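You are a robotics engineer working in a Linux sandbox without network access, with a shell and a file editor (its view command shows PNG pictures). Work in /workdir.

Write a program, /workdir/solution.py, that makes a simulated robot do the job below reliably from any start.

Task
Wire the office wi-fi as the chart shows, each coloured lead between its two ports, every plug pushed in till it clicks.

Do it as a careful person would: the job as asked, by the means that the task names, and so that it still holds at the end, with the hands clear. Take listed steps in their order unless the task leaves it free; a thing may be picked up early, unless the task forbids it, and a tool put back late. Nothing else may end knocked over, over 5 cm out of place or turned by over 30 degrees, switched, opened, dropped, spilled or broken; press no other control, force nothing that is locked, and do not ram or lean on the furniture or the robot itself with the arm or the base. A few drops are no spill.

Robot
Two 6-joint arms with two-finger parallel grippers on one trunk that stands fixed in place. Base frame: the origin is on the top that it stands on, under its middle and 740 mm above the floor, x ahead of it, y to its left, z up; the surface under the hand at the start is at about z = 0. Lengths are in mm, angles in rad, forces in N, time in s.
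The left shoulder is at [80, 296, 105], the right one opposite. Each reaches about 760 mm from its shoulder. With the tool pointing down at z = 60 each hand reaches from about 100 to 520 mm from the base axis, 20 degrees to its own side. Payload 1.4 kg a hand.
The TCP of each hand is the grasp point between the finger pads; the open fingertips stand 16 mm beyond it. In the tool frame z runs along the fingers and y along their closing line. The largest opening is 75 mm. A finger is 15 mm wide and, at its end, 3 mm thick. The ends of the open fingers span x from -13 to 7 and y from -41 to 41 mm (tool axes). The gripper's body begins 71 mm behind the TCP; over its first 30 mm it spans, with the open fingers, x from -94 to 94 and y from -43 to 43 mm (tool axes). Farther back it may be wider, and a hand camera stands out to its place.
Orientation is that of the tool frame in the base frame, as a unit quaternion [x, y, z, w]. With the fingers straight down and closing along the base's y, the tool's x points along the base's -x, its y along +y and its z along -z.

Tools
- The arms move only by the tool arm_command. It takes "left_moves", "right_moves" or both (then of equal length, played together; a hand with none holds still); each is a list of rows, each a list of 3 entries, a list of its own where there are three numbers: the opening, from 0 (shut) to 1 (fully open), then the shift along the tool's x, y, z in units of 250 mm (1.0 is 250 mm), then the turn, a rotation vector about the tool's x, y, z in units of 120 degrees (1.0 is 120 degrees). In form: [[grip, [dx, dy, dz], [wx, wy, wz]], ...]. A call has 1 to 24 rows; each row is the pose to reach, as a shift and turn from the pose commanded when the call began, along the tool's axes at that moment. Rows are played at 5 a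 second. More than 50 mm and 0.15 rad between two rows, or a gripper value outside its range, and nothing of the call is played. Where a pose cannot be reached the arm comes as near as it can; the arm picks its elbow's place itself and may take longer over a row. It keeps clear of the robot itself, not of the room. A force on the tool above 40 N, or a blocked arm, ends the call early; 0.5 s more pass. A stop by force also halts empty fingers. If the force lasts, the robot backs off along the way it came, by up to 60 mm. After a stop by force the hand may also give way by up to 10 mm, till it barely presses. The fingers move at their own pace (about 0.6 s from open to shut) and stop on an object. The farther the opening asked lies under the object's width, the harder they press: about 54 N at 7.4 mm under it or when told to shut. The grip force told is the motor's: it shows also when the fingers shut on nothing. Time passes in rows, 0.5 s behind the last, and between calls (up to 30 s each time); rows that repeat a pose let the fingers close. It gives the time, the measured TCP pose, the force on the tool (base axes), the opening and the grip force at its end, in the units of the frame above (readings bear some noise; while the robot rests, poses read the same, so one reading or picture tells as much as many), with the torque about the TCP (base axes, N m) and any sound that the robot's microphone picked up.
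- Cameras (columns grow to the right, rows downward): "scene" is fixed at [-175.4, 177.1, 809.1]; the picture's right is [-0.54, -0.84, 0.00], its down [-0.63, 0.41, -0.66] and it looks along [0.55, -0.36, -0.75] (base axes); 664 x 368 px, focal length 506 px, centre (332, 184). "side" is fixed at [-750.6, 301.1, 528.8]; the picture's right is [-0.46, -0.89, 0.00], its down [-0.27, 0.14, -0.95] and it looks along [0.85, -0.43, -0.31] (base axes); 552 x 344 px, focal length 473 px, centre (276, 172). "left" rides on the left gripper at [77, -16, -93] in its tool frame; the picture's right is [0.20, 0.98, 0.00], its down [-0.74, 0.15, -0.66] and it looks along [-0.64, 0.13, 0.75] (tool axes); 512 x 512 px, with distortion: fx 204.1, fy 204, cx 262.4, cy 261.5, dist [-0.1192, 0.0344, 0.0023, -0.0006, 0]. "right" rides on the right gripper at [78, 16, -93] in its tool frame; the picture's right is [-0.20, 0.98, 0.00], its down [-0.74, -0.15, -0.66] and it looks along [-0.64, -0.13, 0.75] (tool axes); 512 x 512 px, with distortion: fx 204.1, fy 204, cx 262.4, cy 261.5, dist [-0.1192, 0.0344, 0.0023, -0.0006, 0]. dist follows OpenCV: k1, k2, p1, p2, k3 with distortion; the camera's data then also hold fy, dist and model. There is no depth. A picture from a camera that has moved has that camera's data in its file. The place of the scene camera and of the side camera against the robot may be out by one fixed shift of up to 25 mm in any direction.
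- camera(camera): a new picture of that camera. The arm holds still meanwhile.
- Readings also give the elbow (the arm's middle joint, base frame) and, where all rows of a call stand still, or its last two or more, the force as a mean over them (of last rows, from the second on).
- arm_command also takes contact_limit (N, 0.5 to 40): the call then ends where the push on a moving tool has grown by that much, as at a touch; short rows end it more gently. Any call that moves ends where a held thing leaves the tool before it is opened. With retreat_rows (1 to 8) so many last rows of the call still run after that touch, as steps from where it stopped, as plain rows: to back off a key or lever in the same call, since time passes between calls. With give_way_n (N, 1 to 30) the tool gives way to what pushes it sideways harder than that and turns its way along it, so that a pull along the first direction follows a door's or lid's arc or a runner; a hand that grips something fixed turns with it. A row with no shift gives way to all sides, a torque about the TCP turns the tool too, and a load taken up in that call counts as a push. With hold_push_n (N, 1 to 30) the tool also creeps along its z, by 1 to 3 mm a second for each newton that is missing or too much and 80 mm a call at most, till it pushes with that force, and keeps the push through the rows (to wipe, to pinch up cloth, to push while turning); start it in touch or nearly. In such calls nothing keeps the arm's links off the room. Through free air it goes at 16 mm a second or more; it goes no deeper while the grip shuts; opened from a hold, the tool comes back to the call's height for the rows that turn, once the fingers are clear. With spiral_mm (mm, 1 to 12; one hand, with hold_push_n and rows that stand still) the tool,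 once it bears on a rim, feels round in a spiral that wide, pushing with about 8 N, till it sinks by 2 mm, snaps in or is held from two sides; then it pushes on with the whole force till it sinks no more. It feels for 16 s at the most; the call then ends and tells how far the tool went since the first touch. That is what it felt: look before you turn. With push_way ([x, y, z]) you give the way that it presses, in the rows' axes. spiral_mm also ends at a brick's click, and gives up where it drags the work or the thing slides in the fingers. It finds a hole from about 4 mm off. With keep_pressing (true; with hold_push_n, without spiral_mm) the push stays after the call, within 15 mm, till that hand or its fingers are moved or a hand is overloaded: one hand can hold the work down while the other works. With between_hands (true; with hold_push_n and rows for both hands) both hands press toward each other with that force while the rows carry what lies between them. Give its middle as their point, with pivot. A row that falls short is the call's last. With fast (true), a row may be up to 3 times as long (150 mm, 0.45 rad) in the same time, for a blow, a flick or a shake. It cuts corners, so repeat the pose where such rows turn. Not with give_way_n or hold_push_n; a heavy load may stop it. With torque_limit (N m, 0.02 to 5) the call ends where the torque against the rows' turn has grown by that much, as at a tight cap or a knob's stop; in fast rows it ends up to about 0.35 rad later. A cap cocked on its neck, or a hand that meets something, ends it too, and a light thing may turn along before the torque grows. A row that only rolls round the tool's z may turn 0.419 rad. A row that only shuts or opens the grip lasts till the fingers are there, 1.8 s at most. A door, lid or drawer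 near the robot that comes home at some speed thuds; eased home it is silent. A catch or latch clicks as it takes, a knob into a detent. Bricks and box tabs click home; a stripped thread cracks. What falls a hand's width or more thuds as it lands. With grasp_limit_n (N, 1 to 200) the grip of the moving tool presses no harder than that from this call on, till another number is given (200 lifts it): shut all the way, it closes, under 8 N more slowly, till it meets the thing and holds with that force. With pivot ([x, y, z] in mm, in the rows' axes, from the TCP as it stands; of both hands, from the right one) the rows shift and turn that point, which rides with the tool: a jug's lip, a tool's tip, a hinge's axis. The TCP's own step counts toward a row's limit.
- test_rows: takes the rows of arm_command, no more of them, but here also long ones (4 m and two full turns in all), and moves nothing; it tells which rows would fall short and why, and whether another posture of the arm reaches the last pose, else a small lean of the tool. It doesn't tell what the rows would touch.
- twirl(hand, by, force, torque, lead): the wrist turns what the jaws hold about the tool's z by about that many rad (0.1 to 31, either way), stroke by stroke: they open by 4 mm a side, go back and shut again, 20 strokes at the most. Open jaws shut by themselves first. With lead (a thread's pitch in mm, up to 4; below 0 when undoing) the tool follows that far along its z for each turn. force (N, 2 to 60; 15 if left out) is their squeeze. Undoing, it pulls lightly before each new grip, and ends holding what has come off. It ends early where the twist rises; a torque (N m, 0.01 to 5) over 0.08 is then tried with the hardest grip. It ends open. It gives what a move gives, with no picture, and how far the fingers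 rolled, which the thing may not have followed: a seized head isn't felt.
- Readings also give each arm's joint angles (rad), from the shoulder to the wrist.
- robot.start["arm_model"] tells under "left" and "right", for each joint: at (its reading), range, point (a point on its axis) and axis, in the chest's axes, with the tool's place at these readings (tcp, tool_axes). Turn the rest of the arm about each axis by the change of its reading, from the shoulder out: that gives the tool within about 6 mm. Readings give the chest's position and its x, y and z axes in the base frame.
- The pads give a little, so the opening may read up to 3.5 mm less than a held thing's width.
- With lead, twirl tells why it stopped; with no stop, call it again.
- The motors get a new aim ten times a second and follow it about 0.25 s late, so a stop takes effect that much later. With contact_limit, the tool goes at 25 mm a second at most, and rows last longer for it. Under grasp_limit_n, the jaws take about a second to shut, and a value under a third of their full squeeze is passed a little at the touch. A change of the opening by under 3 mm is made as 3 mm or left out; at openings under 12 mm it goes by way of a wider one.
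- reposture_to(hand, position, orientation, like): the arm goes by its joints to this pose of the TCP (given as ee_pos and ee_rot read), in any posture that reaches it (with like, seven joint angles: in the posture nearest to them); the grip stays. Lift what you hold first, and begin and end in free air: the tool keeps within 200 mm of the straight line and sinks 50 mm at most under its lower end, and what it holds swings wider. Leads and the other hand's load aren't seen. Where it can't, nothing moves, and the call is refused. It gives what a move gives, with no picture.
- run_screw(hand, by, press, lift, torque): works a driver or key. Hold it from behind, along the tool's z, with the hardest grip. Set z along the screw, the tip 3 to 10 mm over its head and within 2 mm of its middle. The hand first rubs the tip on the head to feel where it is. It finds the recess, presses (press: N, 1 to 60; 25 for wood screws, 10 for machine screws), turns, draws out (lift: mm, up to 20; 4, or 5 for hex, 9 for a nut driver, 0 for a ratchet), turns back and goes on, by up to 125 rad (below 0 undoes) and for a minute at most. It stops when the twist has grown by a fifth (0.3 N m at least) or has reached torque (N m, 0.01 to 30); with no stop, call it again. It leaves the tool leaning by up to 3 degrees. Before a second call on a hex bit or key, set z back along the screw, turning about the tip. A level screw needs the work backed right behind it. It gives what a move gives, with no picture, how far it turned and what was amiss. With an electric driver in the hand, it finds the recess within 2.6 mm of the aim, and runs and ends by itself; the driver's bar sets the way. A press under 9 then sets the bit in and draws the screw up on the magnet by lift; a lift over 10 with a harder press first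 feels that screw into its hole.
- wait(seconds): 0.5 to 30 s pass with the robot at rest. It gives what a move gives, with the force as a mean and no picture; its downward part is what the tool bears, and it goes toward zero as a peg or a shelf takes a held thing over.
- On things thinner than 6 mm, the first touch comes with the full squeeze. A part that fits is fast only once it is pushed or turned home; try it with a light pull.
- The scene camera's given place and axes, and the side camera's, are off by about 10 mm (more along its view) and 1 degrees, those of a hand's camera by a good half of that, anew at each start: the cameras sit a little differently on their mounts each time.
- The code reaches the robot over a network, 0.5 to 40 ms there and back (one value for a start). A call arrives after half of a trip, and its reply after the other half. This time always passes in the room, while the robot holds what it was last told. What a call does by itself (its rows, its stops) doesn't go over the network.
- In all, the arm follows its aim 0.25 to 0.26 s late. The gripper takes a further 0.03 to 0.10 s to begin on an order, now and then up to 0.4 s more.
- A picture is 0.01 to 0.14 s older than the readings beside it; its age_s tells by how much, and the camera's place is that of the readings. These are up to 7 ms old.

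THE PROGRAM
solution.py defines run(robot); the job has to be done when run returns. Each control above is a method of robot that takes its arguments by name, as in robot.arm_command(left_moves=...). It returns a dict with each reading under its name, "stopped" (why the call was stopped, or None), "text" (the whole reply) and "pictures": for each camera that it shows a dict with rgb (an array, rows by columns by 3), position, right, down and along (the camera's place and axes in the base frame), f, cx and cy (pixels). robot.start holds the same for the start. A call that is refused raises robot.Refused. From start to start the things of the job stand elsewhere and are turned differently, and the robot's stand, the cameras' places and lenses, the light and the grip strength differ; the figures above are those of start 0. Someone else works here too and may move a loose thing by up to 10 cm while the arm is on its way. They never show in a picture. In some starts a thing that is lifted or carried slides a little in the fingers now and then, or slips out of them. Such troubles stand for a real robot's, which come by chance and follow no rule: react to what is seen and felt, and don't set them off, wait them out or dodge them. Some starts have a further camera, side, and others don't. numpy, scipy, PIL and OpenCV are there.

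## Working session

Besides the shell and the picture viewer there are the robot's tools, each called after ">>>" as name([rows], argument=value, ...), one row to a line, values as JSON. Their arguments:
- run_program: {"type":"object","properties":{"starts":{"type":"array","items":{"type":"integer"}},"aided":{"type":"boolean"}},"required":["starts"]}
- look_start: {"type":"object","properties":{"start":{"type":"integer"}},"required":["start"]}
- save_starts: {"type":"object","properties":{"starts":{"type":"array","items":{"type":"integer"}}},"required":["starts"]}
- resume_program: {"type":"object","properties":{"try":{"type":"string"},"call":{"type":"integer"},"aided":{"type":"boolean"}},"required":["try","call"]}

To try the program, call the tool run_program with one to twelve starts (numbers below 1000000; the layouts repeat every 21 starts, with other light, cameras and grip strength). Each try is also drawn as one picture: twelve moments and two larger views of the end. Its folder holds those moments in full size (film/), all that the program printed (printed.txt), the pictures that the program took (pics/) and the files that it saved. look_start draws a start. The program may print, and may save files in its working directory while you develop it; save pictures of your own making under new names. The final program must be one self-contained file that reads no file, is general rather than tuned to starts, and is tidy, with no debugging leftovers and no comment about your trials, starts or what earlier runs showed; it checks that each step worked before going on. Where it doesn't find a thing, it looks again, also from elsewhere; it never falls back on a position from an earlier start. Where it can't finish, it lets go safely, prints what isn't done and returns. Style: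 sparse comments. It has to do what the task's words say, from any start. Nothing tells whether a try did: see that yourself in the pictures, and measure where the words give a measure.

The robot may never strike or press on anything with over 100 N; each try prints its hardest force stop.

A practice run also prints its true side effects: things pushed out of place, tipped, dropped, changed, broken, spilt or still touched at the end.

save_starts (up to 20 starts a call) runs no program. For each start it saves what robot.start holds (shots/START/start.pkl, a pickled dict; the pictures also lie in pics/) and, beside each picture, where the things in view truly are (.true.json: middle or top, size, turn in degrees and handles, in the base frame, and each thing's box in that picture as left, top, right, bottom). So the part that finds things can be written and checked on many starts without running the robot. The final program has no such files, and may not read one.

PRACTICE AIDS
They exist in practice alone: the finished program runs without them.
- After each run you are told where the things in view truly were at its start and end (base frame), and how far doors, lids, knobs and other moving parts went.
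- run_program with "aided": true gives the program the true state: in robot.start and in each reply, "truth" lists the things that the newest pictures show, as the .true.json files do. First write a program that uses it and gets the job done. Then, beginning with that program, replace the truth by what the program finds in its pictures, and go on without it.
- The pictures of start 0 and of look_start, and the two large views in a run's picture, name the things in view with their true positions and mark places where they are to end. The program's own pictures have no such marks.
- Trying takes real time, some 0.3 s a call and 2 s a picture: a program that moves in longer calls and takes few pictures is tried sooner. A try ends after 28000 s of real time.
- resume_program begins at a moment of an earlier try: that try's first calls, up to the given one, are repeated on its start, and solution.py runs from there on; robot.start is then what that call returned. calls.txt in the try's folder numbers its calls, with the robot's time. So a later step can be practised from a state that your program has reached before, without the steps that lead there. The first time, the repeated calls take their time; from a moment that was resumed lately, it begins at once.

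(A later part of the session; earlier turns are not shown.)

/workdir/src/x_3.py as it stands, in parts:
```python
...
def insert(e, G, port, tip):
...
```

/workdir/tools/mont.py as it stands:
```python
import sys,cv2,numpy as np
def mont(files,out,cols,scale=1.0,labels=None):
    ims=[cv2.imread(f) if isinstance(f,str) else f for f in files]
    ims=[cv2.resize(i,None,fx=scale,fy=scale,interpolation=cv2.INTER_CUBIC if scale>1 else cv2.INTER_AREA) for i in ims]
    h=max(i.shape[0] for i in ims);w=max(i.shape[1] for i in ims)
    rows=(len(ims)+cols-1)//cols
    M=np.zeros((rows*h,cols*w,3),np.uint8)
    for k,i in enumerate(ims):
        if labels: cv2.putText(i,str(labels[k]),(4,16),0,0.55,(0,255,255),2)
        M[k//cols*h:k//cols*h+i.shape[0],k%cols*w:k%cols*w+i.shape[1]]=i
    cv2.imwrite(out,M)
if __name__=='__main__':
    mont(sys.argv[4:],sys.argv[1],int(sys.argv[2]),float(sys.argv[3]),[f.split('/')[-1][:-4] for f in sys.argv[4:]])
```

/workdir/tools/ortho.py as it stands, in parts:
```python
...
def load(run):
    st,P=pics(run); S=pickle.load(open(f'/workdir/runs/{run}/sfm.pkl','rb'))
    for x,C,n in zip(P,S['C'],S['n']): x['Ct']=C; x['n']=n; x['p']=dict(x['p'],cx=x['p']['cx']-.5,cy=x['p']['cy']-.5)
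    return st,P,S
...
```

```bash
cd /workdir; cat src/e_plug.py
```

```text
# ---------------------------------------------------------------- plugs

HALF_BODY = 13.0
BOOT_END = -25.0


def ring(x, r):
    a = np.arange(12) * np.pi / 6
    return np.c_[np.full(12, x), r * np.cos(a), r * np.sin(a)]


class Shape:
    """A plug in its own frame: the origin is the body's middle, x points to the tip, z is up when it is plugged in."""

    def __init__(self, barrel):
        self.barrel = barrel
        self.half_width, self.tip, bevel = (6.0, 23.0, 1.3) if barrel else (7.0, 26.0, 0.8)
        half = np.array([HALF_BODY, self.half_width, 6.0])
        self.body = np.vstack([cuboid(-1, 1, 1, 1) * (half - bevel * (1 - axis)) for axis in np.eye(3)])
        self.boot = np.vstack([ring(-HALF_BODY, 4.6), ring(BOOT_END, 2.7)])
        self.cord = np.vstack([ring(BOOT_END, 3.6), ring(BOOT_END - 14, 8.0)])
        self.nose = np.vstack([ring(HALF_BODY, 2.75), ring(self.tip, 2.75)]) if barrel else cuboid(HALF_BODY, self.tip, 5.85, 4)


SHAPES = {colour: Shape(colour == 'red') for colour in CHART}
TINT_RANGE = {'red': (0.0, 0.29), 'yellow': (0.08, 0.24), 'green': (-0.03, 0.14), 'blue': (-0.03, 0.2)}


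def excess(rgb, colour):
    r, g, b = np.moveaxis(rgb, -1, 0)
    if colour == 'red':
        return r - g - np.abs(g - b)
    if colour == 'yellow':
        return np.minimum(r, g) - b
    return g - np.maximum(r, b) if colour == 'green' else b - np.maximum(r, g)


def tint(view, colour):
    """How much of each pixel has a lead's colour, from 0 to 1."""
    if colour not in view.tints:
        rgb = cv2.GaussianBlur(view.rgb, (0, 0), 0.6)
        none, full = TINT_RANGE[colour]
        view.tints[colour] = np.clip((excess(rgb, colour) / (rgb.sum(2) + 20) - none) / (full - none), 0, 1)
    return view.tints[colour]


class Patch:
    """The part of a picture round a plug, to be compared with drawings of that plug."""

    def __init__(self, lens, view, C, colour, pose, border, ignore=None):
        self.lens, self.C, self.shape = lens, C, SHAPES[colour]
        uv = lens.project(apply(pose, np.vstack([self.shape.body, self.shape.boot])), C)
        self.corner = np.maximum(uv.min(0).astype(int) - border, 0)
        x1, y1 = np.minimum(uv.max(0).astype(int) + border + 2, [lens.w, lens.h])
        self.usable = lens.inside(uv).mean() > 0.7 and min(x1 - self.corner[0], y1 - self.corner[1]) > 6
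        if not self.usable:
            return
        region = np.s_[self.corner[1]:y1, self.corner[0]:x1]
        self.seen, self.clear = tint(view, colour)[region], 1 - grow(view.hand[region], 1)
        if ignore is not None:
            self.clear = self.clear * (1 - ignore[region])
        for other in CHART:
            if other != colour:
                self.clear = self.clear * np.where(grow(tint(view, other)[region] > 0.6, 1), 0.3, 1)
        self.usable = (self.draw(pose) * self.clear).sum() > 0.3 * self.draw(pose).sum() > 6

    def paint(self, pose, parts):
        canvas = np.zeros(np.array(self.seen.shape) * 4, np.uint8)
        for points, value in parts:
            polygon = (self.lens.outline(apply(pose, points), self.C) - self.corner + 0.5) * 4 - 0.5
            cv2.fillPoly(canvas, [np.round(np.clip(polygon, -3000, 3000) * 16).astype(np.int32)], value, shift=4)
        return cv2.resize(canvas, self.seen.shape[::-1], interpolation=cv2.INTER_AREA).astype(np.float32) / 255

    def draw(self, pose, blur=1.0):
        parts = [(self.shape.body, 255), (self.shape.boot, 255)]
        if (inv(pose) @ self.C)[0, 3] > HALF_BODY:
            parts.append((self.shape.nose, 0))
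        return cv2.GaussianBlur(self.paint(pose, parts), (0, 0), blur)

    def weights(self, pose, drawn, band):
        return grow(drawn > 0.5, band) * self.clear * ((self.paint(pose, [(self.shape.cord, 255)]) < 0.5) | (drawn > 0.9))

    def mismatch(self, pose):
        """The share of the plug's area that is wrong, in it or close round it."""
        drawn = self.draw(pose)
        w = self.weights(pose, drawn, max(2, round(np.sqrt(drawn.sum()) / 8)))
        error = np.maximum(np.abs(self.seen - drawn) - 0.2, 0) / 0.8
        return (w * error * np.where(self.seen > drawn, 0.7, 1)).sum() / max((w * drawn).sum(), 1)


def fit_plug(patches, pose, expected, spread, blurs=(2.5, 2.5, 1.6, 1.6, 1.0, 1.0, 1.0)):
    """Refines a plug's pose; `expected` gives the pose that is likely (within `spread`) for a pose."""
    steps = (0.4, 0.4, 0.4, 0.04, 0.03, 0.03)
    for blur in blurs:
        H = np.diag(spread ** -2.0)
        g = H @ log6(inv(expected(pose)) @ pose)
        for patch in patches:
            extra = np.sqrt(blur * blur - 0.99)
            seen = cv2.GaussianBlur(patch.seen * patch.clear, (0, 0), extra) / (cv2.GaussianBlur(patch.clear, (0, 0), extra) + 1e-3)
            drawn = patch.draw(pose, blur)
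            J = np.stack([(patch.draw(pose @ se3(d), blur) - patch.draw(pose @ se3(-d), blur)).ravel() / (2 * d.sum())
                          for d in np.diag(steps)], -1)
            r = (drawn - seen).ravel()
            w = patch.weights(pose, drawn, round(2 * blur)).ravel() / (0.2 ** 2 + r * r)
            H, g = H + J.T @ (J * w[:, None]) / 2, g + J.T @ (w * r) / 2
        step = -np.linalg.solve(H, g)
        pose = pose @ se3(step * min(1.3, 4 / max(norm(step[:3]), 15 * norm(step[3:]), 1e-6)))
    return pose


LYING_SPREAD = np.array([30, 30, 1.0, 0.05, 0.05, 1.0])


def lying(pose):
    """The nearest pose flat on the desk."""
    roll = np.degrees(np.arctan2(pose[2, 1], pose[2, 2]))
    return heading((*pose[:2, 3], 6.2), yaw_of(pose), 0, 90 * round(roll / 90))


def find_plugs(lens, view, colour, ignore=None, near=None, radius=60):
    """The loose plugs of a colour that a picture shows on the desk: (mismatch, pose), best first."""
    x, y = np.meshgrid(np.arange(-480, 520, 1.25), np.arange(-420, 30, 1.25))
    uv = lens.project(np.dstack([x, y, np.full_like(x, 7)]), view.C)
    ignore = np.zeros_like(view.hand) if ignore is None else ignore.copy()
    flat = sample(np.clip(2 * tint(view, colour) - 0.5, 0, 1) * (1 - ignore), uv)
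    disc = cv2.getStructuringElement(cv2.MORPH_ELLIPSE, (11, 11)).astype(np.float32)
    solid = cv2.filter2D(flat, -1, disc / disc.sum())
    solid = (solid > 0.72) * (solid + 0.5 * cv2.GaussianBlur(flat, (0, 0), 7))
    solid[np.hypot(x - view.C[0, 3], y - view.C[1, 3]) > min(2.6 * view.C[2, 3] + 60, 330)] = 0
    if near is not None:
        solid[np.hypot(x - near[0], y - near[1]) > radius] = 0
    found = []
    for _ in range(5):
        k = np.unravel_index(solid.argmax(), solid.shape)
        if solid[k] <= 0 or len(found) == 2:
            break
        solid[np.hypot(x - x[k], y - y[k]) < 11] = 0
        starts = [heading((x[k], y[k], 6.2), yaw) @ shift(along, 0, 0) for yaw in range(0, 360, 20) for along in (-4, 4)]
        border = round(32 * lens.f[0] / norm(starts[0][:3, 3] - view.C[:3, 3]))
        patch = Patch(lens, view, view.C, colour, starts[0], border, ignore)
        if not patch.usable:
            continue
        first = min(starts, key=patch.mismatch)
        other = min((s for s in starts if abs(wrap(yaw_of(s) - yaw_of(first))) > 100), key=patch.mismatch)
        fits = []
        for pose in (first, other):
            close = Patch(lens, view, view.C, colour, pose, border // 3, ignore)
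            if close.usable:
                pose = fit_plug([close], pose, lying, LYING_SPREAD * [1, 1, 0.3, 0.3, 0.3, 1], (3.5, 2.5, 2.5, 1.6, 1.6))
                pose = fit_plug([close], pose, lying, LYING_SPREAD, (1.0, 1.0, 1.0))
                fits.append((close.mismatch(pose), pose))
        if fits and min(f[0] for f in fits) < 0.2:
            found.append(min(fits, key=lambda f: f[0]))
            pose = found[-1][1]
            local = apply(inv(pose), np.dstack([x, y, np.full_like(x, 6)]))
            solid[(np.abs(local[..., 0] + 4) < 24) & (np.abs(local[..., 1]) < 10)] = 0
            ignore |= lens.fill([apply(pose, SHAPES[colour].body)], view.C)
    return sorted(found, key=lambda f: f[0])


class Held:
    """The plug between the fingers as the hand camera sees it from behind; each face may have its own colour."""

    def __init__(self, lens, view, mount, colour, pose):
        self.lens, self.mount, self.colour, self.shape = lens, mount, colour, SHAPES[colour]
        self.corner = np.round(lens.project(pose[:3, 3], mount)).astype(int) - 40
        self.rgb = view.rgb[self.corner[1]:, self.corner[0]:][:80, :80]
        self.near, self.far = (self.polygon(finger(side, view.width + 0.6)) for side in (1, -1))
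        body = self.shape.body
        self.top, self.back = body[body[:, 2] > 5.9], body[body[:, 0] < 1.5 - HALF_BODY]

    def polygon(self, points):
        return np.round(((self.lens.outline(points, self.mount) - self.corner + 0.5) * 6 - 0.5) * 16).astype(np.int32)

    def labels(self, pose):
        nose, body, top, back, boot = (self.polygon(apply(pose, p)) for p in
                                       (self.shape.nose, self.shape.body, self.top, self.back, self.shape.boot))
        canvas = np.zeros((480, 480), np.uint8)
        for k, polygon in enumerate((self.far, nose, body, top, self.near, back, boot)):
            cv2.fillPoly(canvas, [polygon], k + 1, shift=4)
        return canvas

    def window(self, pose, band):
        label = self.labels(pose)[3::6, 3::6]
        cord = cv2.fillPoly(np.zeros((480, 480), np.uint8), [self.polygon(apply(pose, self.shape.cord))], 1, shift=4)[3::6, 3::6]
        return (grow(np.isin(label, (2, 4, 6)), band) > cord) | (cv2.erode(np.uint8(label >= 6), None) > 0)

    def explain(self, pose, window):
        """The faces' colours that fit best, and what they leave unexplained."""
        label = self.labels(pose)
        faces = [cv2.GaussianBlur(cv2.resize(cv2.compare(label, k, cv2.CMP_EQ), (80, 80), interpolation=cv2.INTER_AREA) / 255, (0, 0), 0.8)[window]
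                 for k in range(8)]
        row = np.nonzero(window)[0]
        ramp = (row - row.mean()) / row.std()
        A = np.stack(faces + [faces[k] * (ramp - faces[k] @ ramp / (faces[k].sum() + 1e-6)) for k in (0, 3, 4)], -1)
        colours = np.linalg.solve(A.T @ A + 0.02 * np.eye(A.shape[1]), A.T @ self.rgb[window])
        return colours, (A @ colours - self.rgb[window]).ravel()

    def misfit(self, pose):
        window = self.window(pose, 4)
        colours, r = self.explain(pose, window)
        none, full = TINT_RANGE[self.colour]
        share = (excess(colours[:8], self.colour) / (np.abs(colours[:8]).sum(1) + 20) - none) / (full - none)
        return r.var() / self.rgb[window].var(0).mean() + max(0.7 - share[6], 0) + max(0.3 - share[4], 0) + max(share[2] - 0.5, 0) * (not self.shape.barrel)

    def search(self, expected):
        tries = [expected @ heading((0, 0, z), 0, pitch) for z in np.arange(-7.5, 8, 1.5) for pitch in range(-30, 31, 5)]
        return min(tries, key=self.misfit)

    def refine(self, pose, expected, spread):
        for _ in range(6):
            window = self.window(pose, 3)
            r = self.explain(pose, window)[1]
            J = np.stack([(self.explain(pose @ se3(d), window)[1] - self.explain(pose @ se3(-d), window)[1]) / (2 * d.sum())
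                          for d in np.diag([0.6, 0.2, 0.2, 0.03, 0.012, 0.012])], -1)
            w = 0.3 / (6 * np.median(r * r) + r * r)
            H = J.T @ (J * w[:, None]) + np.diag(spread ** -2.0)
            pose = pose @ se3(-np.linalg.solve(H, J.T @ (w * r) + log6(inv(expected) @ pose) / spread ** 2))
        return pose
```

```bash
cd /workdir; cat src/z_dev.py src/x_exp.py src/x_3.py src/x_4.py tools/lib.py
```

```text
import pickle, time, os
np.set_printoptions(suppress=True, precision=2, linewidth=200)
UU = np.array([1, 1, 1, 57.3, 57.3, 57.3])
LOG, NOTES = [], open('notes.txt', 'w')
def note(*a):
    print(f'[{len(LOG)}]', *a, file=NOTES, flush=True)
class Spy:
    def __init__(s, robot):
        s.robot, s.start, s.Refused = robot, robot.start, robot.Refused
    def __getattr__(s, name):
        def call(**kw):
            r = getattr(s.robot, name)(**kw)
            LOG.append((name, kw, {k: r[k] for k in r if k != 'pictures'}))
            if name != 'camera':
                extra = [l for l in r['text'].split('\n') if l and not l.startswith(('left_', 'right_', 'chest', 'clock', 'right joints', 'left joints'))]
                note(' ', name[:3], len(kw.get('right_moves', [])), {k: (np.round(v, 2).tolist()) for k, v in kw.items() if k != 'right_moves'} or '', 't', r.get('clock'), 'F', r.get('right_force'), 'w', r.get('right_width'), r.get('right_finger_force'), r['stopped'] or '', *extra)
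            return r
        return call
def ts(t, s, z): return np.array([(t + s) * .7071, (s - t) * .7071, z])
class Exp:
    def __init__(s, robot):
        s.arm = Arm(robot); s.chain = s.arm.chain; s.lens = Lens(robot.start['pictures']['right'])
        V, M = [], []
        s.goj(tool_pose((330, -300, 170), 10, 20))
        for t, ss, z, yaw, lean in [(560,70,150,45,35),(450,10,160,20,15),(350,80,130,70,35),(280,20,160,45,10),(180,80,140,40,35)]:
            s.goj(tool_pose(ts(t, ss, z), yaw, lean)); V.append(s.arm.picture()); M.append(inv(s.arm.pose) @ V[-1].read)
        s.cal = Calibration(s.chain, s.lens, M[0] @ se3(np.mean([log6(inv(M[0]) @ m) for m in M], 0)))
        note('acquire', s.cal.acquire(V), [len(v.points) for v in V], log6(inv(se3(s.cal.theta) @ s.cal.base)) * UU)
        s.V = V; s.found = {c: [] for c in CHART}
        for v in V:
            for c in CHART:
                for m, p in find_plugs(s.lens, v, c):
                    if all(norm(p[:2, 3] - o[:2, 3]) > 10 for o in s.found[c]): s.found[c].append(p)
        note({c: [np.r_[p[:3, 3], yaw_of(p)] for p in s.found[c]] for c in CHART})
    def goj(s, T, **kw):
        q0 = s.chain.ik(s.arm.aim, s.arm.q); q1 = s.chain.ik(T, q0)
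        for n in range(1, 100):
            path = [s.chain.fk(q0 + (q1 - q0) * k / n) for k in range(n + 1)]
            if all(norm(a[:3, 3] - b[:3, 3]) < 40 and norm(rotv(a[:3, :3].T @ b[:3, :3])) < 0.14 for a, b in zip(path, path[1:])): break
        return s.arm.play(path[1:], **kw)
    def toread(s, T, slack=None):
        q = s.arm.q
        for _ in range(3):
            R = inv(s.cal.correction(q, s.arm.slack if slack is None else slack)) @ T; q = s.chain.ik(R, q)
        if s.chain.margin(q) < .02: note('MARGIN', q)
        return R
    def tool(s): return s.cal.correction(s.arm.q, s.arm.slack) @ s.arm.pose
    def go(s, T, step=30, hold=0, **kw):
        p = s.arm.line(s.toread(T), step); ok = s.arm.play(p + p[-1:] * hold, **kw)
        note('    at', numbers_of(s.tool()), 'err', numbers_of(s.tool()) - numbers_of(T)); return ok
    def look(s):
        v = s.arm.picture(); p = s.cal.predict(v); s.cal.add(v); s.V.append(v)
        note('    look', len(s.V) - 1, len(v.points), 'tool', numbers_of(v.tool), 'dev', numbers_of(v.tool) - numbers_of(p @ inv(s.cal.mount))); return v
    def save(s):
        for v in s.V: v.tints = {}; v.rgb = v.rgb.astype(np.uint8); v.grey = None
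        pickle.dump((LOG, s.cal.__dict__ | {'views': None, 'chain': s.chain.__dict__, 'lens': None, 'decals': None}, [v.__dict__ for v in s.V], getattr(s, 'extra', None)), open('log.pkl', 'wb'))
KP = np.array([80, 80, 80, 10, 10, 10.])
def loaded(e, T, G, F, tip):
    R = e.toread(T @ G); q = e.chain.ik(R, e.arm.q); _, p, ax = e.chain.links(q)
    back = R @ inv(T @ G); at = apply(back @ T, (tip, 0, 0)); f = back[:3, :3] @ F
    return e.chain.fk(q + (np.cross(ax, at - p) @ f) / 1000 / KP)
def insert(e, G, port, tip):
    arm = e.arm; home = heading((port, -13, PORT_Z), 90)
    def state():
        P = e.tool() @ inv(G); t = apply(P, (tip, 0, 0)) - (port, 0, PORT_Z)
        note('      tip', t, 'ang', Rotation.from_matrix((inv(home) @ P)[:3, :3]).as_euler('ZYX', degrees=True)); return t
    def seen():
        v = e.look(); P = v.tool @ inv(G); t = apply(P, (tip, 0, 0)) - (port, 0, PORT_Z); note('      SEEN', t); return t
    e.go(shift(0, -45, 0) @ home @ G, step=15); e.look()
    bias = np.zeros(3)
    def cmd(t, F): return loaded(e, shift(*(np.array(t) + bias)) @ shift(0, 13 - tip, 0) @ home, G, np.array(F, float), tip)
    def wiggle(t, F, r0, r1, n=18):
        a = np.arange(n) * np.pi / 3
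        return [cmd(np.array(t) + r * np.array([np.cos(b), 0, np.sin(b)]), F) for r, b in zip(np.linspace(r0, r1, n), a)]
    arm.play(arm.line(cmd((0, -5, 0), (0, 0, 0)), 10)); state()
    for k in range(3):
        arm.play(wiggle((0, -5, 0), (0, 0, 0), 3, 0, 12)); state(); t = seen(); bias[[0, 2]] -= t[[0, 2]] * (1 if k == 0 else .5)
    for k in range(8):
        arm.play(wiggle((0, 0, 0), (0, 1.5, 0), 2.5, 0)); t = state()
        if t[1] > 1: break
        t = seen(); bias[[0, 2]] -= t[[0, 2]] * .7
    else: return
    seen()
    for F in (2, 3, 4, 6, 8, 10, 12, 15, 18, 21, 24, 27, 30):
        arm.play(arm.line(cmd((0, min(t[1] + 2, tip - 13), 0), (0, F, 0)), 10, .05)); note('F', F); t = state()
        if 'click' in arm.heard: break
    seen()
    arm.play(arm.line(cmd((0, t[1], 0), (0, 0, 0)), 15, .06)); t = state(); seen()
    arm.play(arm.line(cmd((0, t[1], 0), (0, -3, 0)), 15, .06)); state()
    arm.play(arm.line(cmd((0, t[1], 0), (0, 0, 0)), 15, .06)); state()
def run(robot):
    e = Exp(Spy(robot)); e.extra = X = []
    try:
        P = min(e.found['yellow'], key=lambda p: norm(p[:2, 3] - (-140, -59)))
        for c, port in (('yellow', -200), ('yellow', -27)):
            G = tool_pose((-9, 0, 12.5), 0, 33)
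            e.go(shift(0, 0, 90) @ P @ G, opening=30)
            v = e.look(); f = find_plugs(e.lens, v, c, near=P[:2, 3], radius=80); note(f and [(m, p[:3, 3], yaw_of(p)) for m, p in f])
            f = sorted((lying(p) for m, p in f), key=lambda p: norm(p[:2, 3] - P[:2, 3])); P = f[0]
            e.go(shift(0, 0, 25) @ P @ G); v2 = e.look()
            P = fit_plug([Patch(e.lens, w, w.C, c, P, 8) for w in (v, v2)], P, lying, LYING_SPREAD); note('plug', P[:3, 3], Rotation.from_matrix(P[:3, :3]).as_euler('ZYX', degrees=True))
            P = lying(P)
            e.go(P @ G, step=8); e.look()
            e.arm.play([e.arm.aim] * 2, 0); v = e.look(); H = inv(v.tool) @ P; H[1, 3] = 0
            n = numbers_of(inv(H)); n[[1, 3, 5]] = 0; G = pose_of(n); note('G', n); X.append((len(e.V) - 1, G))
            e.go(shift(0, 0, 45) @ P @ G, step=15); e.look()
            insert(e, G, port, 26)
            e.arm.play([e.arm.aim] * 2, 28); e.look()
            e.go(shift(0, -15, 40) @ e.tool(), step=15); e.look()
            e.go(shift(0, -30, 30) @ e.tool(), step=30); e.look()
            P = f[-1]
    finally:
        e.save()
def run(robot):
    e = Exp(Spy(robot)); arm = e.arm
    try:
        for v in ((-200,-100,130,150,25,0),(-230,-170,110,190,35,0),(-260,-60,120,170,25,0),(-250,-230,110,150,35,0),(-240,-110,150,150,0,0)):
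            e.goj(e.toread(pose_of(v))); e.look()
        e.goj(e.toread(pose_of((-250,-40,130,90,32,30))))
        for lean in (26, 33):
          for tilt in (0, 25, 45, 60):
            out = []
            for dx in (30, 15, 0, -15, -30):
                T = heading((-320 + dx, -30, PORT_Z), 90, 0, tilt) @ tool_pose((-10, 0, 12.5), 0, lean)
                R = e.toread(T); d = log6(inv(arm.aim) @ R)
                r = robot.test_rows(right_moves=[[1, (d[:3] / 250).tolist(), (d[3:] / np.radians(120)).tolist()]])
                note(lean, tilt, dx, 'cam', apply(R, e.cal.nominal[:3, 3]), r['text'][:400].replace('\n', ' | '))
        note(list(r))
    finally:
        e.save()
import sys,pickle,time,os
sys.path.insert(0,'/workdir/tools')
from mont import mont
for n in sorted(os.listdir('/workdir/src')):
    if n[1]=='_' and n[0]<'w' and n.endswith('.py'): exec(compile(open('/workdir/src/'+n).read(),n,'exec'))
np.set_printoptions(suppress=True,precision=2,linewidth=200)
U=np.array([1,1,1,57.3,57.3,57.3])
def rpose(r): return frame(Rotation.from_quat(r['right_ee_rot']).as_matrix(),r['right_ee_pos'])
def oldviews(run):
    L=pickle.load(open(f'/workdir/runs/{run}/log.pkl','rb')); st=L[0][1]; ch=Chain(st); V=[]; q0=None
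    for t,r in L:
        if 'right' in r['pictures']:
            q=np.array(r['last']['right_joint angles'])[ch.used]; v=View(r['pictures']['right'],q,np.zeros(6) if q0 is None else np.sign(q-q0),r['last']['right_width']); v.T=rpose(r['last']); v.truth=r.get('truth'); V.append(v); q0=q
    M=inv(V[0].T)@V[0].read; M=M@se3(np.mean([log6(inv(M)@inv(v.T)@v.read) for v in V],0))
    return Calibration(ch,Lens(st['pictures']['right']),M),V
def overlay(lens,v,C,colour,pose,half=40,k=4,img=None):
    S=SHAPES[colour]; c=lens.project(pose[:3,3],C); o=np.round(c).astype(int)-half
    im=(np.clip(v.rgb/200,0,1)**.7*255).astype(np.uint8) if img is None else np.dstack([np.uint8(img*255)]*3)
    im=np.pad(im,((200,200),(200,200),(0,0)))[max(o[1]+200,0):,max(o[0]+200,0):][:2*half,:2*half]
    im=cv2.resize(im,None,fx=k,fy=k,interpolation=cv2.INTER_CUBIC)[...,::-1].copy()
    for P in (S.body,S.boot,S.nose): cv2.polylines(im,[np.int32(((lens.outline(apply(pose,P),C)-o+.5)*k-.5)*16)],True,(255,0,255),1,cv2.LINE_AA,4)
    return im
def loadrun(run):
    LOG,cd,vs,extra=pickle.load(open(f'/workdir/runs/{run}/log.pkl','rb')); V=[]
    st=pickle.load(open('/workdir/shots/0/start.pkl','rb')); import json,glob
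    j=json.load(open(sorted(glob.glob(f'/workdir/runs/{run}/pics/*_right.json'))[0])); j['rgb']=np.zeros((512,512,3)); lens=Lens(j)
    for d in vs:
        v=View.__new__(View); v.__dict__=d; v.rgb=v.rgb.astype(np.float32); v.grey=v.rgb.mean(2); V.append(v)
    cal=Calibration.__new__(Calibration); cal.__dict__=cd; ch=Chain.__new__(Chain); ch.__dict__=cd['chain']; cal.chain=ch; cal.lens=lens; cal.decals=make_decals(); cal.views=V
    return LOG,cal,V,extra
```

View /workdir/start0/pics/000_scene.png

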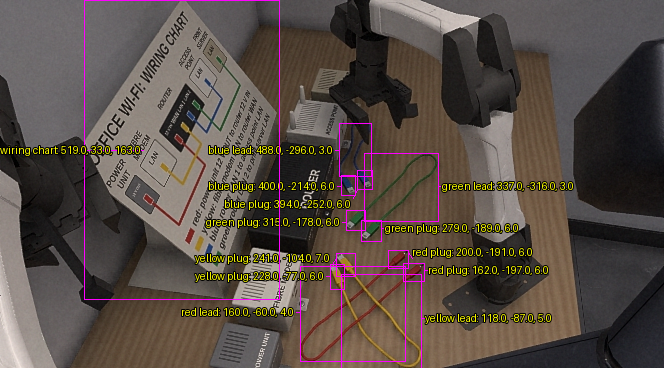

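```bash
cd /workdir; cat runs/008_start0/notes.txt | cut -c1-220 | head -150; ls runs/008_start0 runs/008_start0/film; cat tools/mont.py; ls shots/0 shots/0/pics; cat shots/0/pics/000_scene.true.json | head -60
```

```text
[1]   arm 4  t 1.4 F [1.1, 0.9, 1.1] w 75.0 0.1 
[2]   arm 5  t 3.0 F [-1.6, 2.0, -0.5] w 75.0 0.1 
[4]   arm 5  t 4.6 F [3.3, -1.3, 1.0] w 75.0 0.0 
[6]   arm 7  t 6.8 F [0.9, 0.8, 1.9] w 75.0 0.1 
[8]   arm 5  t 8.3 F [1.4, -1.0, -2.0] w 75.0 0.1 
[10]   arm 4  t 9.7 F [0.6, -1.3, 0.0] w 75.0 0.1 
[11] acquire True [12, 9, 10, 12, 14] [ 364.43 -133.3    -9.45   -0.7     1.67  -44.72]
[11] {'red': [array([ -79.3 , -158.98,    4.96,  -36.63]), array([-100.4 , -190.19,    6.64,  -36.84])], 'yellow': [array([-114.69,  -69.22,    6.7 , -154.92]), array([-141.19,  -58.03,    5.95,   37.04])], 'blue': [arra
[12]   arm 8  t 21.9 F [-0.3, -2.6, -1.4] w 30.2 0.0 
[12]     at [-151.15  -63.29  109.65   37.98   28.01   -2.25] err [-3.33 -0.99  0.47  0.7   0.06  0.37]
[13]     look 5 3 tool [-150.58  -63.38  109.3    37.99   28.     -2.33] dev [ 0.02 -0.2  -0.4   0.02 -0.02 -0.04]
[13] [(np.float64(0.0036400824606611345), array([-110.78,  -68.91,    5.08]), np.float64(45.04903368895931)), (np.float64(0.005428111187397768), array([-140.95,  -59.49,    6.62]), np.float64(31.448425025432257))]
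[14]   arm 3  t 23.4 F [0.1, 0.0, 1.6] w 30.2 0.1 
[14]     at [-147.75  -62.8    46.74   31.31   32.61    0.24] err [ 0.88  1.38  3.04 -0.14 -0.39  0.24]
[15]     look 6 3 tool [-147.92  -62.82   46.44   31.27   32.61    0.19] dev [-0.42  0.01 -0.24  0.    0.05 -0.05]
[15] plug [-139.6   -58.92    5.54] [30.43  1.    1.24]
[16]   arm 4  t 24.9 F [0.1, -0.4, -0.1] w 30.2 0.0 
[16]     at [-148.02  -62.44   20.04   30.87   32.86    0.08] err [-0.66  1.04  1.34  0.44 -0.14  0.08]
[17]     look 7 3 tool [-148.39  -62.52   19.59   30.8    32.9     0.16] dev [-0.17  0.16 -0.39  0.01  0.01  0.04]
[18]   arm 2  t 26.1 F [0.7, -1.2, 0.6] w 12.8 54.3 
[19]     look 8 2 tool [-148.33  -62.12   19.25   30.46   32.86    0.31] dev [-0.33  0.25 -0.17  0.04 -0.01  0.02]
[19] G [-9.15  0.   13.05  0.   32.86  0.  ]
[20]   arm 4  t 27.6 F [1.1, 3.0, -0.3] w 12.8 53.7 
[20]     at [-147.81  -65.01   60.96   30.43   32.79   -0.23] err [-0.32 -1.46 -3.28  0.   -0.07 -0.23]
[21]     look 9 3 tool [-147.77  -65.23   61.03   30.44   32.78   -0.19] dev [ 0.1   0.1   0.03 -0.01 -0.01  0.06]
[22]   arm 9  t 30.0 F [2.6, -1.1, 0.4] w 12.8 54.1 
[22]     at [-198.52  -67.07   50.95   89.36   32.78   -0.32] err [ 1.48  0.08 -0.09 -0.64 -0.08 -0.32]
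[23]     look 10 10 tool [-198.17  -67.83   51.16   89.36   32.68   -0.26] dev [ 0.2  -0.67 -0.08  0.05 -0.11  0.04]
[24]   arm 3  t 31.3 F [0.0, -0.5, -0.7] w 12.8 54.5 
[24]       tip [-1.19 -8.42 -2.13] ang [ 0.24  0.53 -0.02]
[25]   arm 12  t 34.2 F [0.0, -0.5, -0.5] w 12.8 54.1 
[25]       tip [-0.07 -5.41 -0.83] ang [0.06 0.15 0.07]
[26]     look 11 9 tool [-199.43  -40.83   50.29   90.01   32.63    0.03] dev [ 0.42  0.08  0.09  0.02 -0.03 -0.02]
[26]       SEEN [ 0.55 -5.74 -0.9 ]
[27]   arm 12  t 37.3 F [-0.1, -0.8, -0.7] w 12.8 53.5 
[27]       tip [-0.37 -5.48  0.13] ang [0.02 0.17 0.1 ]
[28]     look 12 9 tool [-200.26  -41.11   51.26   90.02   32.66    0.04] dev [ 0.11 -0.46  0.05  0.02 -0.06 -0.04]
[28]       SEEN [-0.28 -6.01  0.1 ]
[29]   arm 12  t 40.4 F [-0.5, -0.2, -0.3] w 12.8 53.5 
[29]       tip [-0.77 -6.38 -0.01] ang [0.05 0.34 0.11]
[30]     look 13 9 tool [-200.26  -41.78   51.49   90.01   32.55    0.01] dev [ 0.24 -0.09  0.05 -0.01 -0.02 -0.02]
[30]       SEEN [-0.27 -6.71  0.25]
[31]   arm 18  t 44.7 F [-1.0, 0.3, -1.6] w 12.8 53.8 
[31]       tip [-0.65  1.14  1.64] ang [-0.17 -0.4   0.23]
[32]     look 14 8 tool [-200.82  -34.77   52.32   89.94   33.18    0.18] dev [-0.34 -0.63 -0.21  0.11 -0.11  0.  ]
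[32]       SEEN [-0.82  0.45  1.46]
[33]   arm 1  t 45.6 F [-1.5, -3.2, -0.4] w 12.8 53.8 
[33] F 2
[33]       tip [0.56 2.39 0.66] ang [-0.19  0.09 -0.08]
[34]   arm 1  t 46.3 F [-3.4, -5.4, -0.2] w 12.8 53.8 
[34] F 3
[34]       tip [0.38 3.5  0.97] ang [-0.22  0.04 -0.21]
[35]   arm 1  t 47.0 F [-4.4, -5.0, -0.8] w 12.8 54.5 
[35] F 4
[35]       tip [0.53 4.56 1.13] ang [-0.32 -0.06 -0.19]
[36]   arm 2  t 48.0 F [-2.3, -1.5, -0.7] w 12.8 53.9 
[36] F 6
[36]       tip [0.7  6.6  1.26] ang [-0.26 -0.48 -0.26]
[37]   arm 2  t 48.9 F [-8.1, -9.4, 0.5] w 12.8 53.8 
[37] F 8
[37]       tip [0.49 8.91 1.33] ang [-0.4  -0.64 -0.38]
[38]   arm 2  t 49.9 F [-8.5, -10.4, -1.4] w 12.8 54.0 
[38] F 10
[38]       tip [ 0.77 10.23  1.69] ang [-0.29 -0.38 -0.31]
[39]   arm 2  t 50.8 F [-11.1, -10.1, 3.0] w 12.8 54.3 
[39] F 12
[39]       tip [ 1.4  11.02  1.91] ang [-0.37 -0.22 -0.38]
[40]   arm 3  t 51.9 F [-13.1, -15.9, -0.7] w 12.8 53.8 
[40] F 15
[40]       tip [ 1.89 12.1   2.41] ang [-0.51 -0.2  -0.46]
[41]   arm 3  t 53.6 F [1.1, 0.8, -3.5] w 12.8 53.9 stopped in row 3 (right hand): the arm was blocked; the commanded pose is now the measured one heard: snap stops so far: 1 stopped in row 3 (right hand): the arm was bl
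[41] F 18
[41]       tip [ 0.58 11.9   0.44] ang [-0.07 -0.04 -0.43]
[42]   arm 16  t 57.8 F [0.6, 0.5, -3.6] w 12.8 53.9 stopped in row 16 (right hand): the arm was blocked; the commanded pose is now the measured one stops so far: 2 stopped in row 16 (right hand): the arm was blocked; th
[42] F 21
[42]       tip [ 0.49 11.78  0.07] ang [-0.29  0.25  0.23]
[43]   arm 18  t 62.4 F [0.8, 0.1, -3.4] w 12.8 54.6 stopped in row 18 (right hand): the arm was blocked; the commanded pose is now the measured one stops so far: 3 stopped in row 18 (right hand): the arm was blocked; th
[43] F 24
[43]       tip [ 0.91 11.99  0.11] ang [-0.3  -0.34  0.49]
[44]   arm 20  t 67.0 F [0.4, 2.1, -5.0] w 12.8 53.9 stopped in row 20 (right hand): the arm was blocked; the commanded pose is now the measured one stops so far: 4 stopped in row 20 (right hand): the arm was blocked; th
[44] F 27
[44]       tip [ 0.95 12.    0.14] ang [-0.24 -0.44  0.23]
[45]   arm 23  t 72.0 F [-1.2, 0.8, -2.4] w 12.8 53.8 stopped in row 23 (right hand): the arm was blocked; the commanded pose is now the measured one stops so far: 5 stopped in row 23 (right hand): the arm was blocked; t
[45] F 30
[45]       tip [ 1.04 11.89  0.29] ang [-0.59 -1.14  1.25]
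[46]     look 15 8 tool [-199.69  -23.57   51.16   89.6    33.99    1.27] dev [-0.81  0.01  0.14  0.18 -0.    0.09]
[46]       SEEN [ 0.29 11.83  0.81]
[47]   arm 1  t 72.9 F [-0.7, 0.9, -0.8] w 12.8 53.6  stops so far: 5
[47]       tip [ 1.08 12.42  0.75] ang [-0.69 -0.06  0.81]
[48]     look 16 8 tool [-199.89  -23.22   51.73   89.34   32.86    0.89] dev [-0.52 -0.24 -0.09  0.07 -0.04  0.13]
[48]       SEEN [ 0.31 11.92  0.68]
[49]   arm 2  t 73.9 F [2.7, 2.6, 0.0] w 12.8 53.2  stops so far: 5
[49]       tip [-0.26 11.3   0.35] ang [-0.53  0.25  0.73]
[50]   arm 2  t 74.9 F [-0.6, -2.8, -0.6] w 12.8 53.6  stops so far: 5
[50]       tip [ 0.54 12.25  0.48] ang [-0.78  0.16  0.78]
[51]   arm 2  t 76.0 F [-0.2, -0.8, -0.3] w 27.8 0.0  stops so far: 5
[52]     look 17 9 tool [-199.08  -20.99   52.78   89.09   33.18    0.52] dev [-0.23  0.    0.27  0.04  0.02  0.03]
[53]   arm 3  t 77.3 F [0.0, -1.1, -0.9] w 27.8 0.0  stops so far: 5
[53]     at [-194.61  -30.27   93.17   87.84   34.16    0.23] err [ 4.3   5.55  0.61 -1.28  0.94 -0.27]
[54]     look 18 11 tool [-193.78  -29.89   93.34   87.73   34.29    0.28] dev [ 0.66  0.32  0.16 -0.13  0.05 -0.01]
[55]   arm 2  t 78.3 F [0.4, -0.5, -2.1] w 27.8 0.1  stops so far: 5
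[55]     at [-191.44  -54.55  123.62   86.57   35.27   -0.01] err [ 3.06  5.61  0.43 -1.22  1.11 -0.24]
[56]     look 19 11 tool [-191.43  -54.79  123.89   86.66   35.26   -0.02] dev [-0.11  0.08  0.11  0.03  0.02 -0.02]
[57]   arm 7  t 80.4 F [0.1, -2.6, -3.4] w 30.8 0.0  stops so far: 5
[57]     at [-119.49  -72.69  111.59   44.53   33.99    1.24] err [-2.35  2.59  2.89 -0.52  0.99  1.24]
[58]     look 20 6 tool [-118.76  -72.61  111.38   44.48   34.01    1.23] dev [ 0.43  0.23 -0.39 -0.01 -0.04  0.01]
[58] [(np.float64(0.002794964647492287), array([-109.15,  -63.44,    5.77]), np.float64(56.34244061160725))]
[59]   arm 3  t 81.9 F [-0.2, 1.5, 1.2] w 30.8 0.2  stops so far: 5
[59]     at [-112.54  -66.56   48.28   54.98   34.51    0.84] err [ 1.59  4.37  4.58 -1.36  1.51  0.84]
[60]     look 21 3 tool [-112.86  -66.51   48.6    54.99   34.44    0.89] dev [-0.4   0.29 -0.17  0.08 -0.02  0.03]
[60] plug [-109.49  -63.34    6.41] [54.79  5.48 -1.59]
[61]   arm 4  t 83.4 F [-0.6, 0.2, 2.1] w 30.8 0.0  stops so far: 5
[61]     at [-113.49  -65.     22.01   53.67   34.19    0.81] err [ 1.18  5.69  3.31 -1.12  1.19  0.81]
[62]     look 22 3 tool [-112.82  -65.01   22.44   53.71   34.19    0.89] dev [ 0.22  0.11  0.48 -0.01  0.06  0.02]
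[63]   arm 2  t 84.7 F [0.5, 0.5, 1.4] w 12.8 54.1  stops so far: 5
[64]     look 23 1 tool [-112.77  -65.8    21.22   53.52   34.05    0.87] dev [-0.19  0.05  0.07  0.03  0.01  0.01]
[64] G [-3.94  0.   15.    0.   34.05  0.  ]
[65]   arm 4  t 86.1 F [-0.4, -0.7, -2.0] w 12.8 54.4  stops so far: 5
[65]     at [-111.36  -63.82   65.05   53.85   34.87    0.81] err [ 0.4   2.73 -1.15 -0.95  0.82  0.81]
[66]     look 24 2 tool [-111.18  -63.96   65.63   53.88   34.93    0.8 ] dev [ 0.6   0.06  0.31 -0.08  0.05  0.02]
[67]   arm 6  t 88.0 F [-0.2, 1.4, 0.4] w 12.8 53.8  stops so far: 5
[67]     at [-27.15 -62.58  54.    88.43  35.17   0.27] err [-0.15 -0.64  1.   -1.57  1.12  0.27]
[68]     look 25 8 tool [-26.74 -62.89  54.09  88.4   35.22   0.17] dev [ 0.11  0.08  0.01 -0.02 -0.   -0.04]
[69]   arm 3  t 89.3 F [-1.1, -0.8, -0.5] w 12.8 54.3  stops so far: 5
[69]       tip [ 4.14 -5.21  2.57] ang [-1.72 -1.18  0.23]
[70]   arm 12  t 92.3 F [-0.9, 0.5, 0.3] w 12.8 54.2  stops so far: 5
[70]       tip [ 2.11 -2.55  3.87] ang [-1.23 -1.16 -0.16]
[71]     look 26 9 tool [-25.83 -32.92  56.49  88.83  35.24  -0.15] dev [-0.45  0.19  0.07  0.05  0.01 -0.05]
[71]       SEEN [ 1.83 -2.69  4.11]
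[72]   arm 12  t 95.5 F [0.2, 0.4, 0.4] w 12.8 54.2  stops so far: 5
[72]       tip [ 0.92 -2.59 -0.05] ang [-1.23 -1.3  -0.11]
[73]     look 27 9 tool [-26.76 -32.82  52.4   88.69  35.37  -0.15] dev [-0.06 -0.02  0.1  -0.03  0.01 -0.04]
[73]       SEEN [ 0.96 -2.55  0.09]
[74]   arm 12  t 98.6 F [-0.8, 0.0, 0.3] w 12.8 54.0  stops so far: 5
[74]       tip [ 0.82 -1.98  0.43] ang [-1.43 -1.43 -0.1 ]
[75]     look 28 9 tool [-26.53 -32.35  52.82  88.49  35.56  -0.18] dev [ 0.55  0.03  0.38 -0.1   0.05 -0.03]
[75]       SEEN [ 1.32 -2.04  0.61]
[76]   arm 18  t 103.0 F [-1.1, -0.6, -0.5] w 12.8 54.0  stops so far: 5
[76]       tip [ 0.77  0.84 -1.81] ang [-1.77 -0.9  -0.17]
[77]     look 29 8 tool [-26.23 -30.14  50.61  88.05  34.81  -0.26] dev [ 0.96 -0.59 -0.49 -0.23 -0.09 -0.06]
[77]       SEEN [ 1.86 -0.02 -1.99]
[78]   arm 18  t 107.3 F [-2.1, -1.8, 0.7] w 12.8 53.8  stops so far: 5
[78]       tip [ 0.33  0.97 -0.7 ] ang [-1.81 -0.92 -0.32]
[79]     look 30 8 tool [-26.85 -29.97  51.78  88.04  34.91  -0.4 ] dev [ 0.79 -0.39 -0.13 -0.21 -0.04 -0.07]
[79]       SEEN [ 1.29  0.17 -0.77]
[80]   arm 18  t 111.7 F [-0.3, -1.2, 0.4] w 12.8 53.9  stops so far: 5
[80]       tip [-0.17  0.77  0.02] ang [-1.76 -0.84 -0.47]
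[81]     look 31 8 tool [-27.19 -29.91  52.39  88.04  34.79  -0.49] dev [ 1.   -0.41 -0.23 -0.22 -0.05 -0.08]
[81]       SEEN [ 0.97  0.19 -0.22]
[82]   arm 18  t 116.0 F [-0.9, -0.5, -0.3] w 12.8 53.7  stops so far: 5
runs/008_start0:
calls.txt
film
film.png
log.pkl
notes.txt
pics
printed.txt
solution.py

runs/008_start0/film:
00_0s.png
01_22s.png
02_34s.png
03_46s.png
04_58s.png
05_73s.png
06_78s.png
07_89s.png
08_103s.png
09_118s.png
10_136s.png
11_148s.png
import sys,cv2,numpy as np
def mont(files,out,cols,scale=1.0,labels=None):
    ims=[cv2.imread(f) if isinstance(f,str) else f for f in files]
    ims=[cv2.resize(i,None,fx=scale,fy=scale,interpolation=cv2.INTER_CUBIC if scale>1 else cv2.INTER_AREA) for i in ims]
    h=max(i.shape[0] for i in ims);w=max(i.shape[1] for i in ims)
    rows=(len(ims)+cols-1)//cols
    M=np.zeros((rows*h,cols*w,3),np.uint8)
    for k,i in enumerate(ims):
        if labels: cv2.putText(i,str(labels[k]),(4,16),0,0.55,(0,255,255),2)
        M[k//cols*h:k//cols*h+i.shape[0],k%cols*w:k%cols*w+i.shape[1]]=i
    cv2.imwrite(out,M)
if __name__=='__main__':
    mont(sys.argv[4:],sys.argv[1],int(sys.argv[2]),float(sys.argv[3]),[f.split('/')[-1][:-4] for f in sys.argv[4:]])
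shots/0:
pics
start.pkl

shots/0/pics:
000_left.json
000_left.png
000_left.true.json
000_right.json
000_right.png
000_right.true.json
000_scene.json
000_scene.png
000_scene.true.json
000_side.json
000_side.png
000_side.true.json
{"time_s": 0.0, "things": [{"name": "red lead", "centre": [160.0, -60.0, 4.0], "corners": [[127.0, 39.0, 3.0], [160.0, -176.0, 6.0], [196.0, -170.0, 6.0], [153.0, 43.0, 2.0]], "top_z": 7.0, "box": [300, 266, 405, 361]}, {"name": "red plug", "centre": [162.0, -197.0, 6.0], "size": [12.0, 12.0, 48.0], "yaw": -173.0, "tilt": 90, "foot_top_z": [0.0, 12.0], "box": [403, 263, 424, 281]}, {"name": "red plug", "centre": [200.0, -191.0, 6.0], "size": [12.0, 12.0, 48.0], "yaw": -170.0, "tilt": 90, "foot_top_z": [0.0, 12.0], "box": [388, 250, 408, 268]}, {"name": "yellow lead", "centre": [118.0, -87.0, 5.0], "corners": [[39.0, -79.0, 2.0], [38.0, -109.0, 2.0], [218.0, -104.0, 8.0], [206.0, -72.0, 7.0]], "top_z": 8.0, "box": [341, 274, 421, 368]}, {"name": "yellow plug", "centre": [241.0, -104.0, 7.0], "size": [14.0, 12.0, 51.0], "yaw": -91.0, "tilt": 87, "foot_top_z": [-1.0, 14.0], "box": [336, 253, 355, 276]}, {"name": "yellow plug", "centre": [228.0, -77.0, 6.0], "size": [14.0, 12.0, 51.0], "yaw": -104.0, "tilt": 88, "foot_top_z": [0.0, 13.0], "box": [330, 264, 344, 289]}, {"name": "blue lead", "centre": [488.0, -296.0, 3.0], "corners": [[423.0, -219.0, 6.0], [417.0, -256.0, 6.0], [536.0, -363.0, 2.0], [551.0, -346.0, 2.0]], "top_z": 6.0, "box": [339, 123, 371, 176]}, {"name": "blue plug", "centre": [394.0, -252.0, 6.0], "size": [14.0, 12.0, 51.0], "yaw": 80.0, "tilt": 90, "foot_top_z": [0.0, 12.0], "box": [357, 170, 372, 189]}, {"name": "blue plug", "centre": [400.0, -214.0, 6.0], "size": [14.0, 12.0, 51.0], "yaw": 80.0, "tilt": 90, "foot_top_z": [0.0, 12.0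], "box": [341, 175, 355, 195]}, {"name": "green lead", "centre": [337.0, -316.0, 3.0], "corners": [[286.0, -212.0, 6.0], [349.0, -412.0, 2.0], [379.0, -407.0, 2.0], [322.0, -201.0, 6.0]], "top_z": 6.0, "box": [364, 153, 438, 221]}, {"name": "green plug", "centre": [279.0, -189.0, 6.0], "size": [14.0, 12.0, 51.0], "yaw": 17.0, "tilt": 90, "foot_top_z": [0.0, 12.0], "box": [361, 220, 381, 241]}, {"name": "green plug", "centre": [315.0, -178.0, 6.0], "size": [14.0, 12.0, 51.0], "yaw": 17.0, "tilt": 90, "foot_top_z": [0.0, 12.0], "box": [346, 210, 365, 230]}, {"name": "wiring chart", "centre": [519.0, 33.0, 163.0], "size": [420.0, 183.0, 325.0], "yaw": -42.0, "tilt": 0, "foot_top_z": [0.0, 325.0], "box": [84, 0, 279, 299]}]}
```

```bash
cd /workdir; cat tools/t_desk.py; python - <<'E'
import json,numpy as np
for s in range(21):
    th=json.load(open(f'shots/{s}/pics/000_scene.true.json'))['things']
    ch=[t for t in th if t['name']=='wiring chart']
    print(s,[ (t['centre'],t['yaw']) for t in ch], len([t for t in th if 'plug' in t['name']]), set(t['name'] for t in th if 'plug' not in t['name'] and 'lead' not in t['name']))
E
ls view | head -80
```

```text
from lib import *
from scipy.optimize import minimize
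for run in ('004_start0','004_start12','004_start19'):
    cal,V=pickle.load(open(f'/workdir/view/cal_{run}.pkl','rb')); I=[]
    for v in V:
        bad=grow(v.hand|(sum(tint(v,c) for c in CHART)>.3)|(v.rgb[...,0]<v.rgb[...,2]*1.15),5)
        I.append((v.C,np.log(v.grey+5),1-bad))
    def cost(z,x0,y0):
        tt,ss=np.meshgrid(np.arange(x0-110,x0+110,1.),np.arange(y0-35,y0+35,1.)); G=np.dstack([tt,ss,0*tt+z]); acc=acc2=n=0
        for C,g,ok in I:
            uv=cal.lens.project(G,C); im=sample(g,uv); ok=cv2.erode((sample(ok,uv)>0).astype(np.uint8),np.ones((13,13)))
            d=(cv2.GaussianBlur(im,(0,0),1)-cv2.GaussianBlur(im,(0,0),3))*ok; acc=acc+d; acc2=acc2+d*d; n=n+ok
        return ((acc**2-acc2).sum()/(acc2*(n-1.)).sum())
    for y0 in (-50,-120,-190):
        o=[]
        for x0 in (-150,0,150):
            Z=np.arange(-5,6,1.); c=np.array([cost(z,x0,y0) for z in Z]); k=np.clip(c.argmax(),1,9); o.append((round(Z[k]+(c[k-1]-c[k+1])/2/(c[k-1]+c[k+1]-2*c[k]),2),round(c[k],2)))
        print(run,y0,np.array(o).ravel())
0 [([519.0, 33.0, 163.0], -42.0)] 8 {'wiring chart'}
1 [([532.0, 14.0, 163.0], -44.0)] 8 {'wiring chart'}
2 [([505.0, 54.0, 163.0], -43.0)] 8 {'wiring chart'}
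3 [([541.0, 17.0, 163.0], -45.0)] 8 {'wiring chart'}
4 [([498.0, 46.0, 163.0], -47.0)] 8 {'wiring chart'}
5 [([541.0, 17.0, 163.0], -45.0)] 8 {'wiring chart'}
6 [([541.0, 17.0, 163.0], -45.0)] 8 {'wiring chart'}
7 [([541.0, 17.0, 163.0], -45.0)] 8 {'wiring chart'}
8 [([541.0, 17.0, 163.0], -45.0)] 8 {'wiring chart'}
9 [([560.0, -5.0, 163.0], -46.0)] 8 {'wiring chart'}
10 [([537.0, 19.0, 163.0], -45.0)] 8 {'wiring chart'}
11 [([549.0, 0.0, 163.0], -41.0)] 8 {'wiring chart'}
12 [([575.0, 50.0, 163.0], -45.0)] 8 {'wiring chart'}
13 [([541.0, 17.0, 163.0], -45.0)] 8 {'wiring chart'}
14 [([537.0, 12.0, 163.0], -45.0)] 8 {'wiring chart'}
15 [([469.0, 72.0, 163.0], -46.0)] 8 {'wiring chart'}
16 [([578.0, -31.0, 163.0], -42.0)] 8 {'wiring chart'}
17 [([541.0, 17.0, 163.0], -45.0)] 8 {'wiring chart'}
18 [([560.0, 5.0, 163.0], -45.0)] 8 {'wiring chart'}
19 [([503.0, 115.0, 163.0], -46.0)] 8 {'wiring chart'}
20 [([533.0, 28.0, 163.0], -43.0)] 8 {'wiring chart'}
cal_004_start0.pkl
cal_004_start12.pkl
cal_004_start19.pkl
m0.png
m1.png
m2.png
mask.png
obs.pkl
```

```bash
cd /workdir; python - <<'E'
import sys; sys.path.insert(0,'tools')
from mont import mont
mont([f'shots/{s}/pics/000_scene.png' for s in range(1,13)],'view/m_scene.png',3,0.8,list(range(1,13)))
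E
```

```text
(no output)
```

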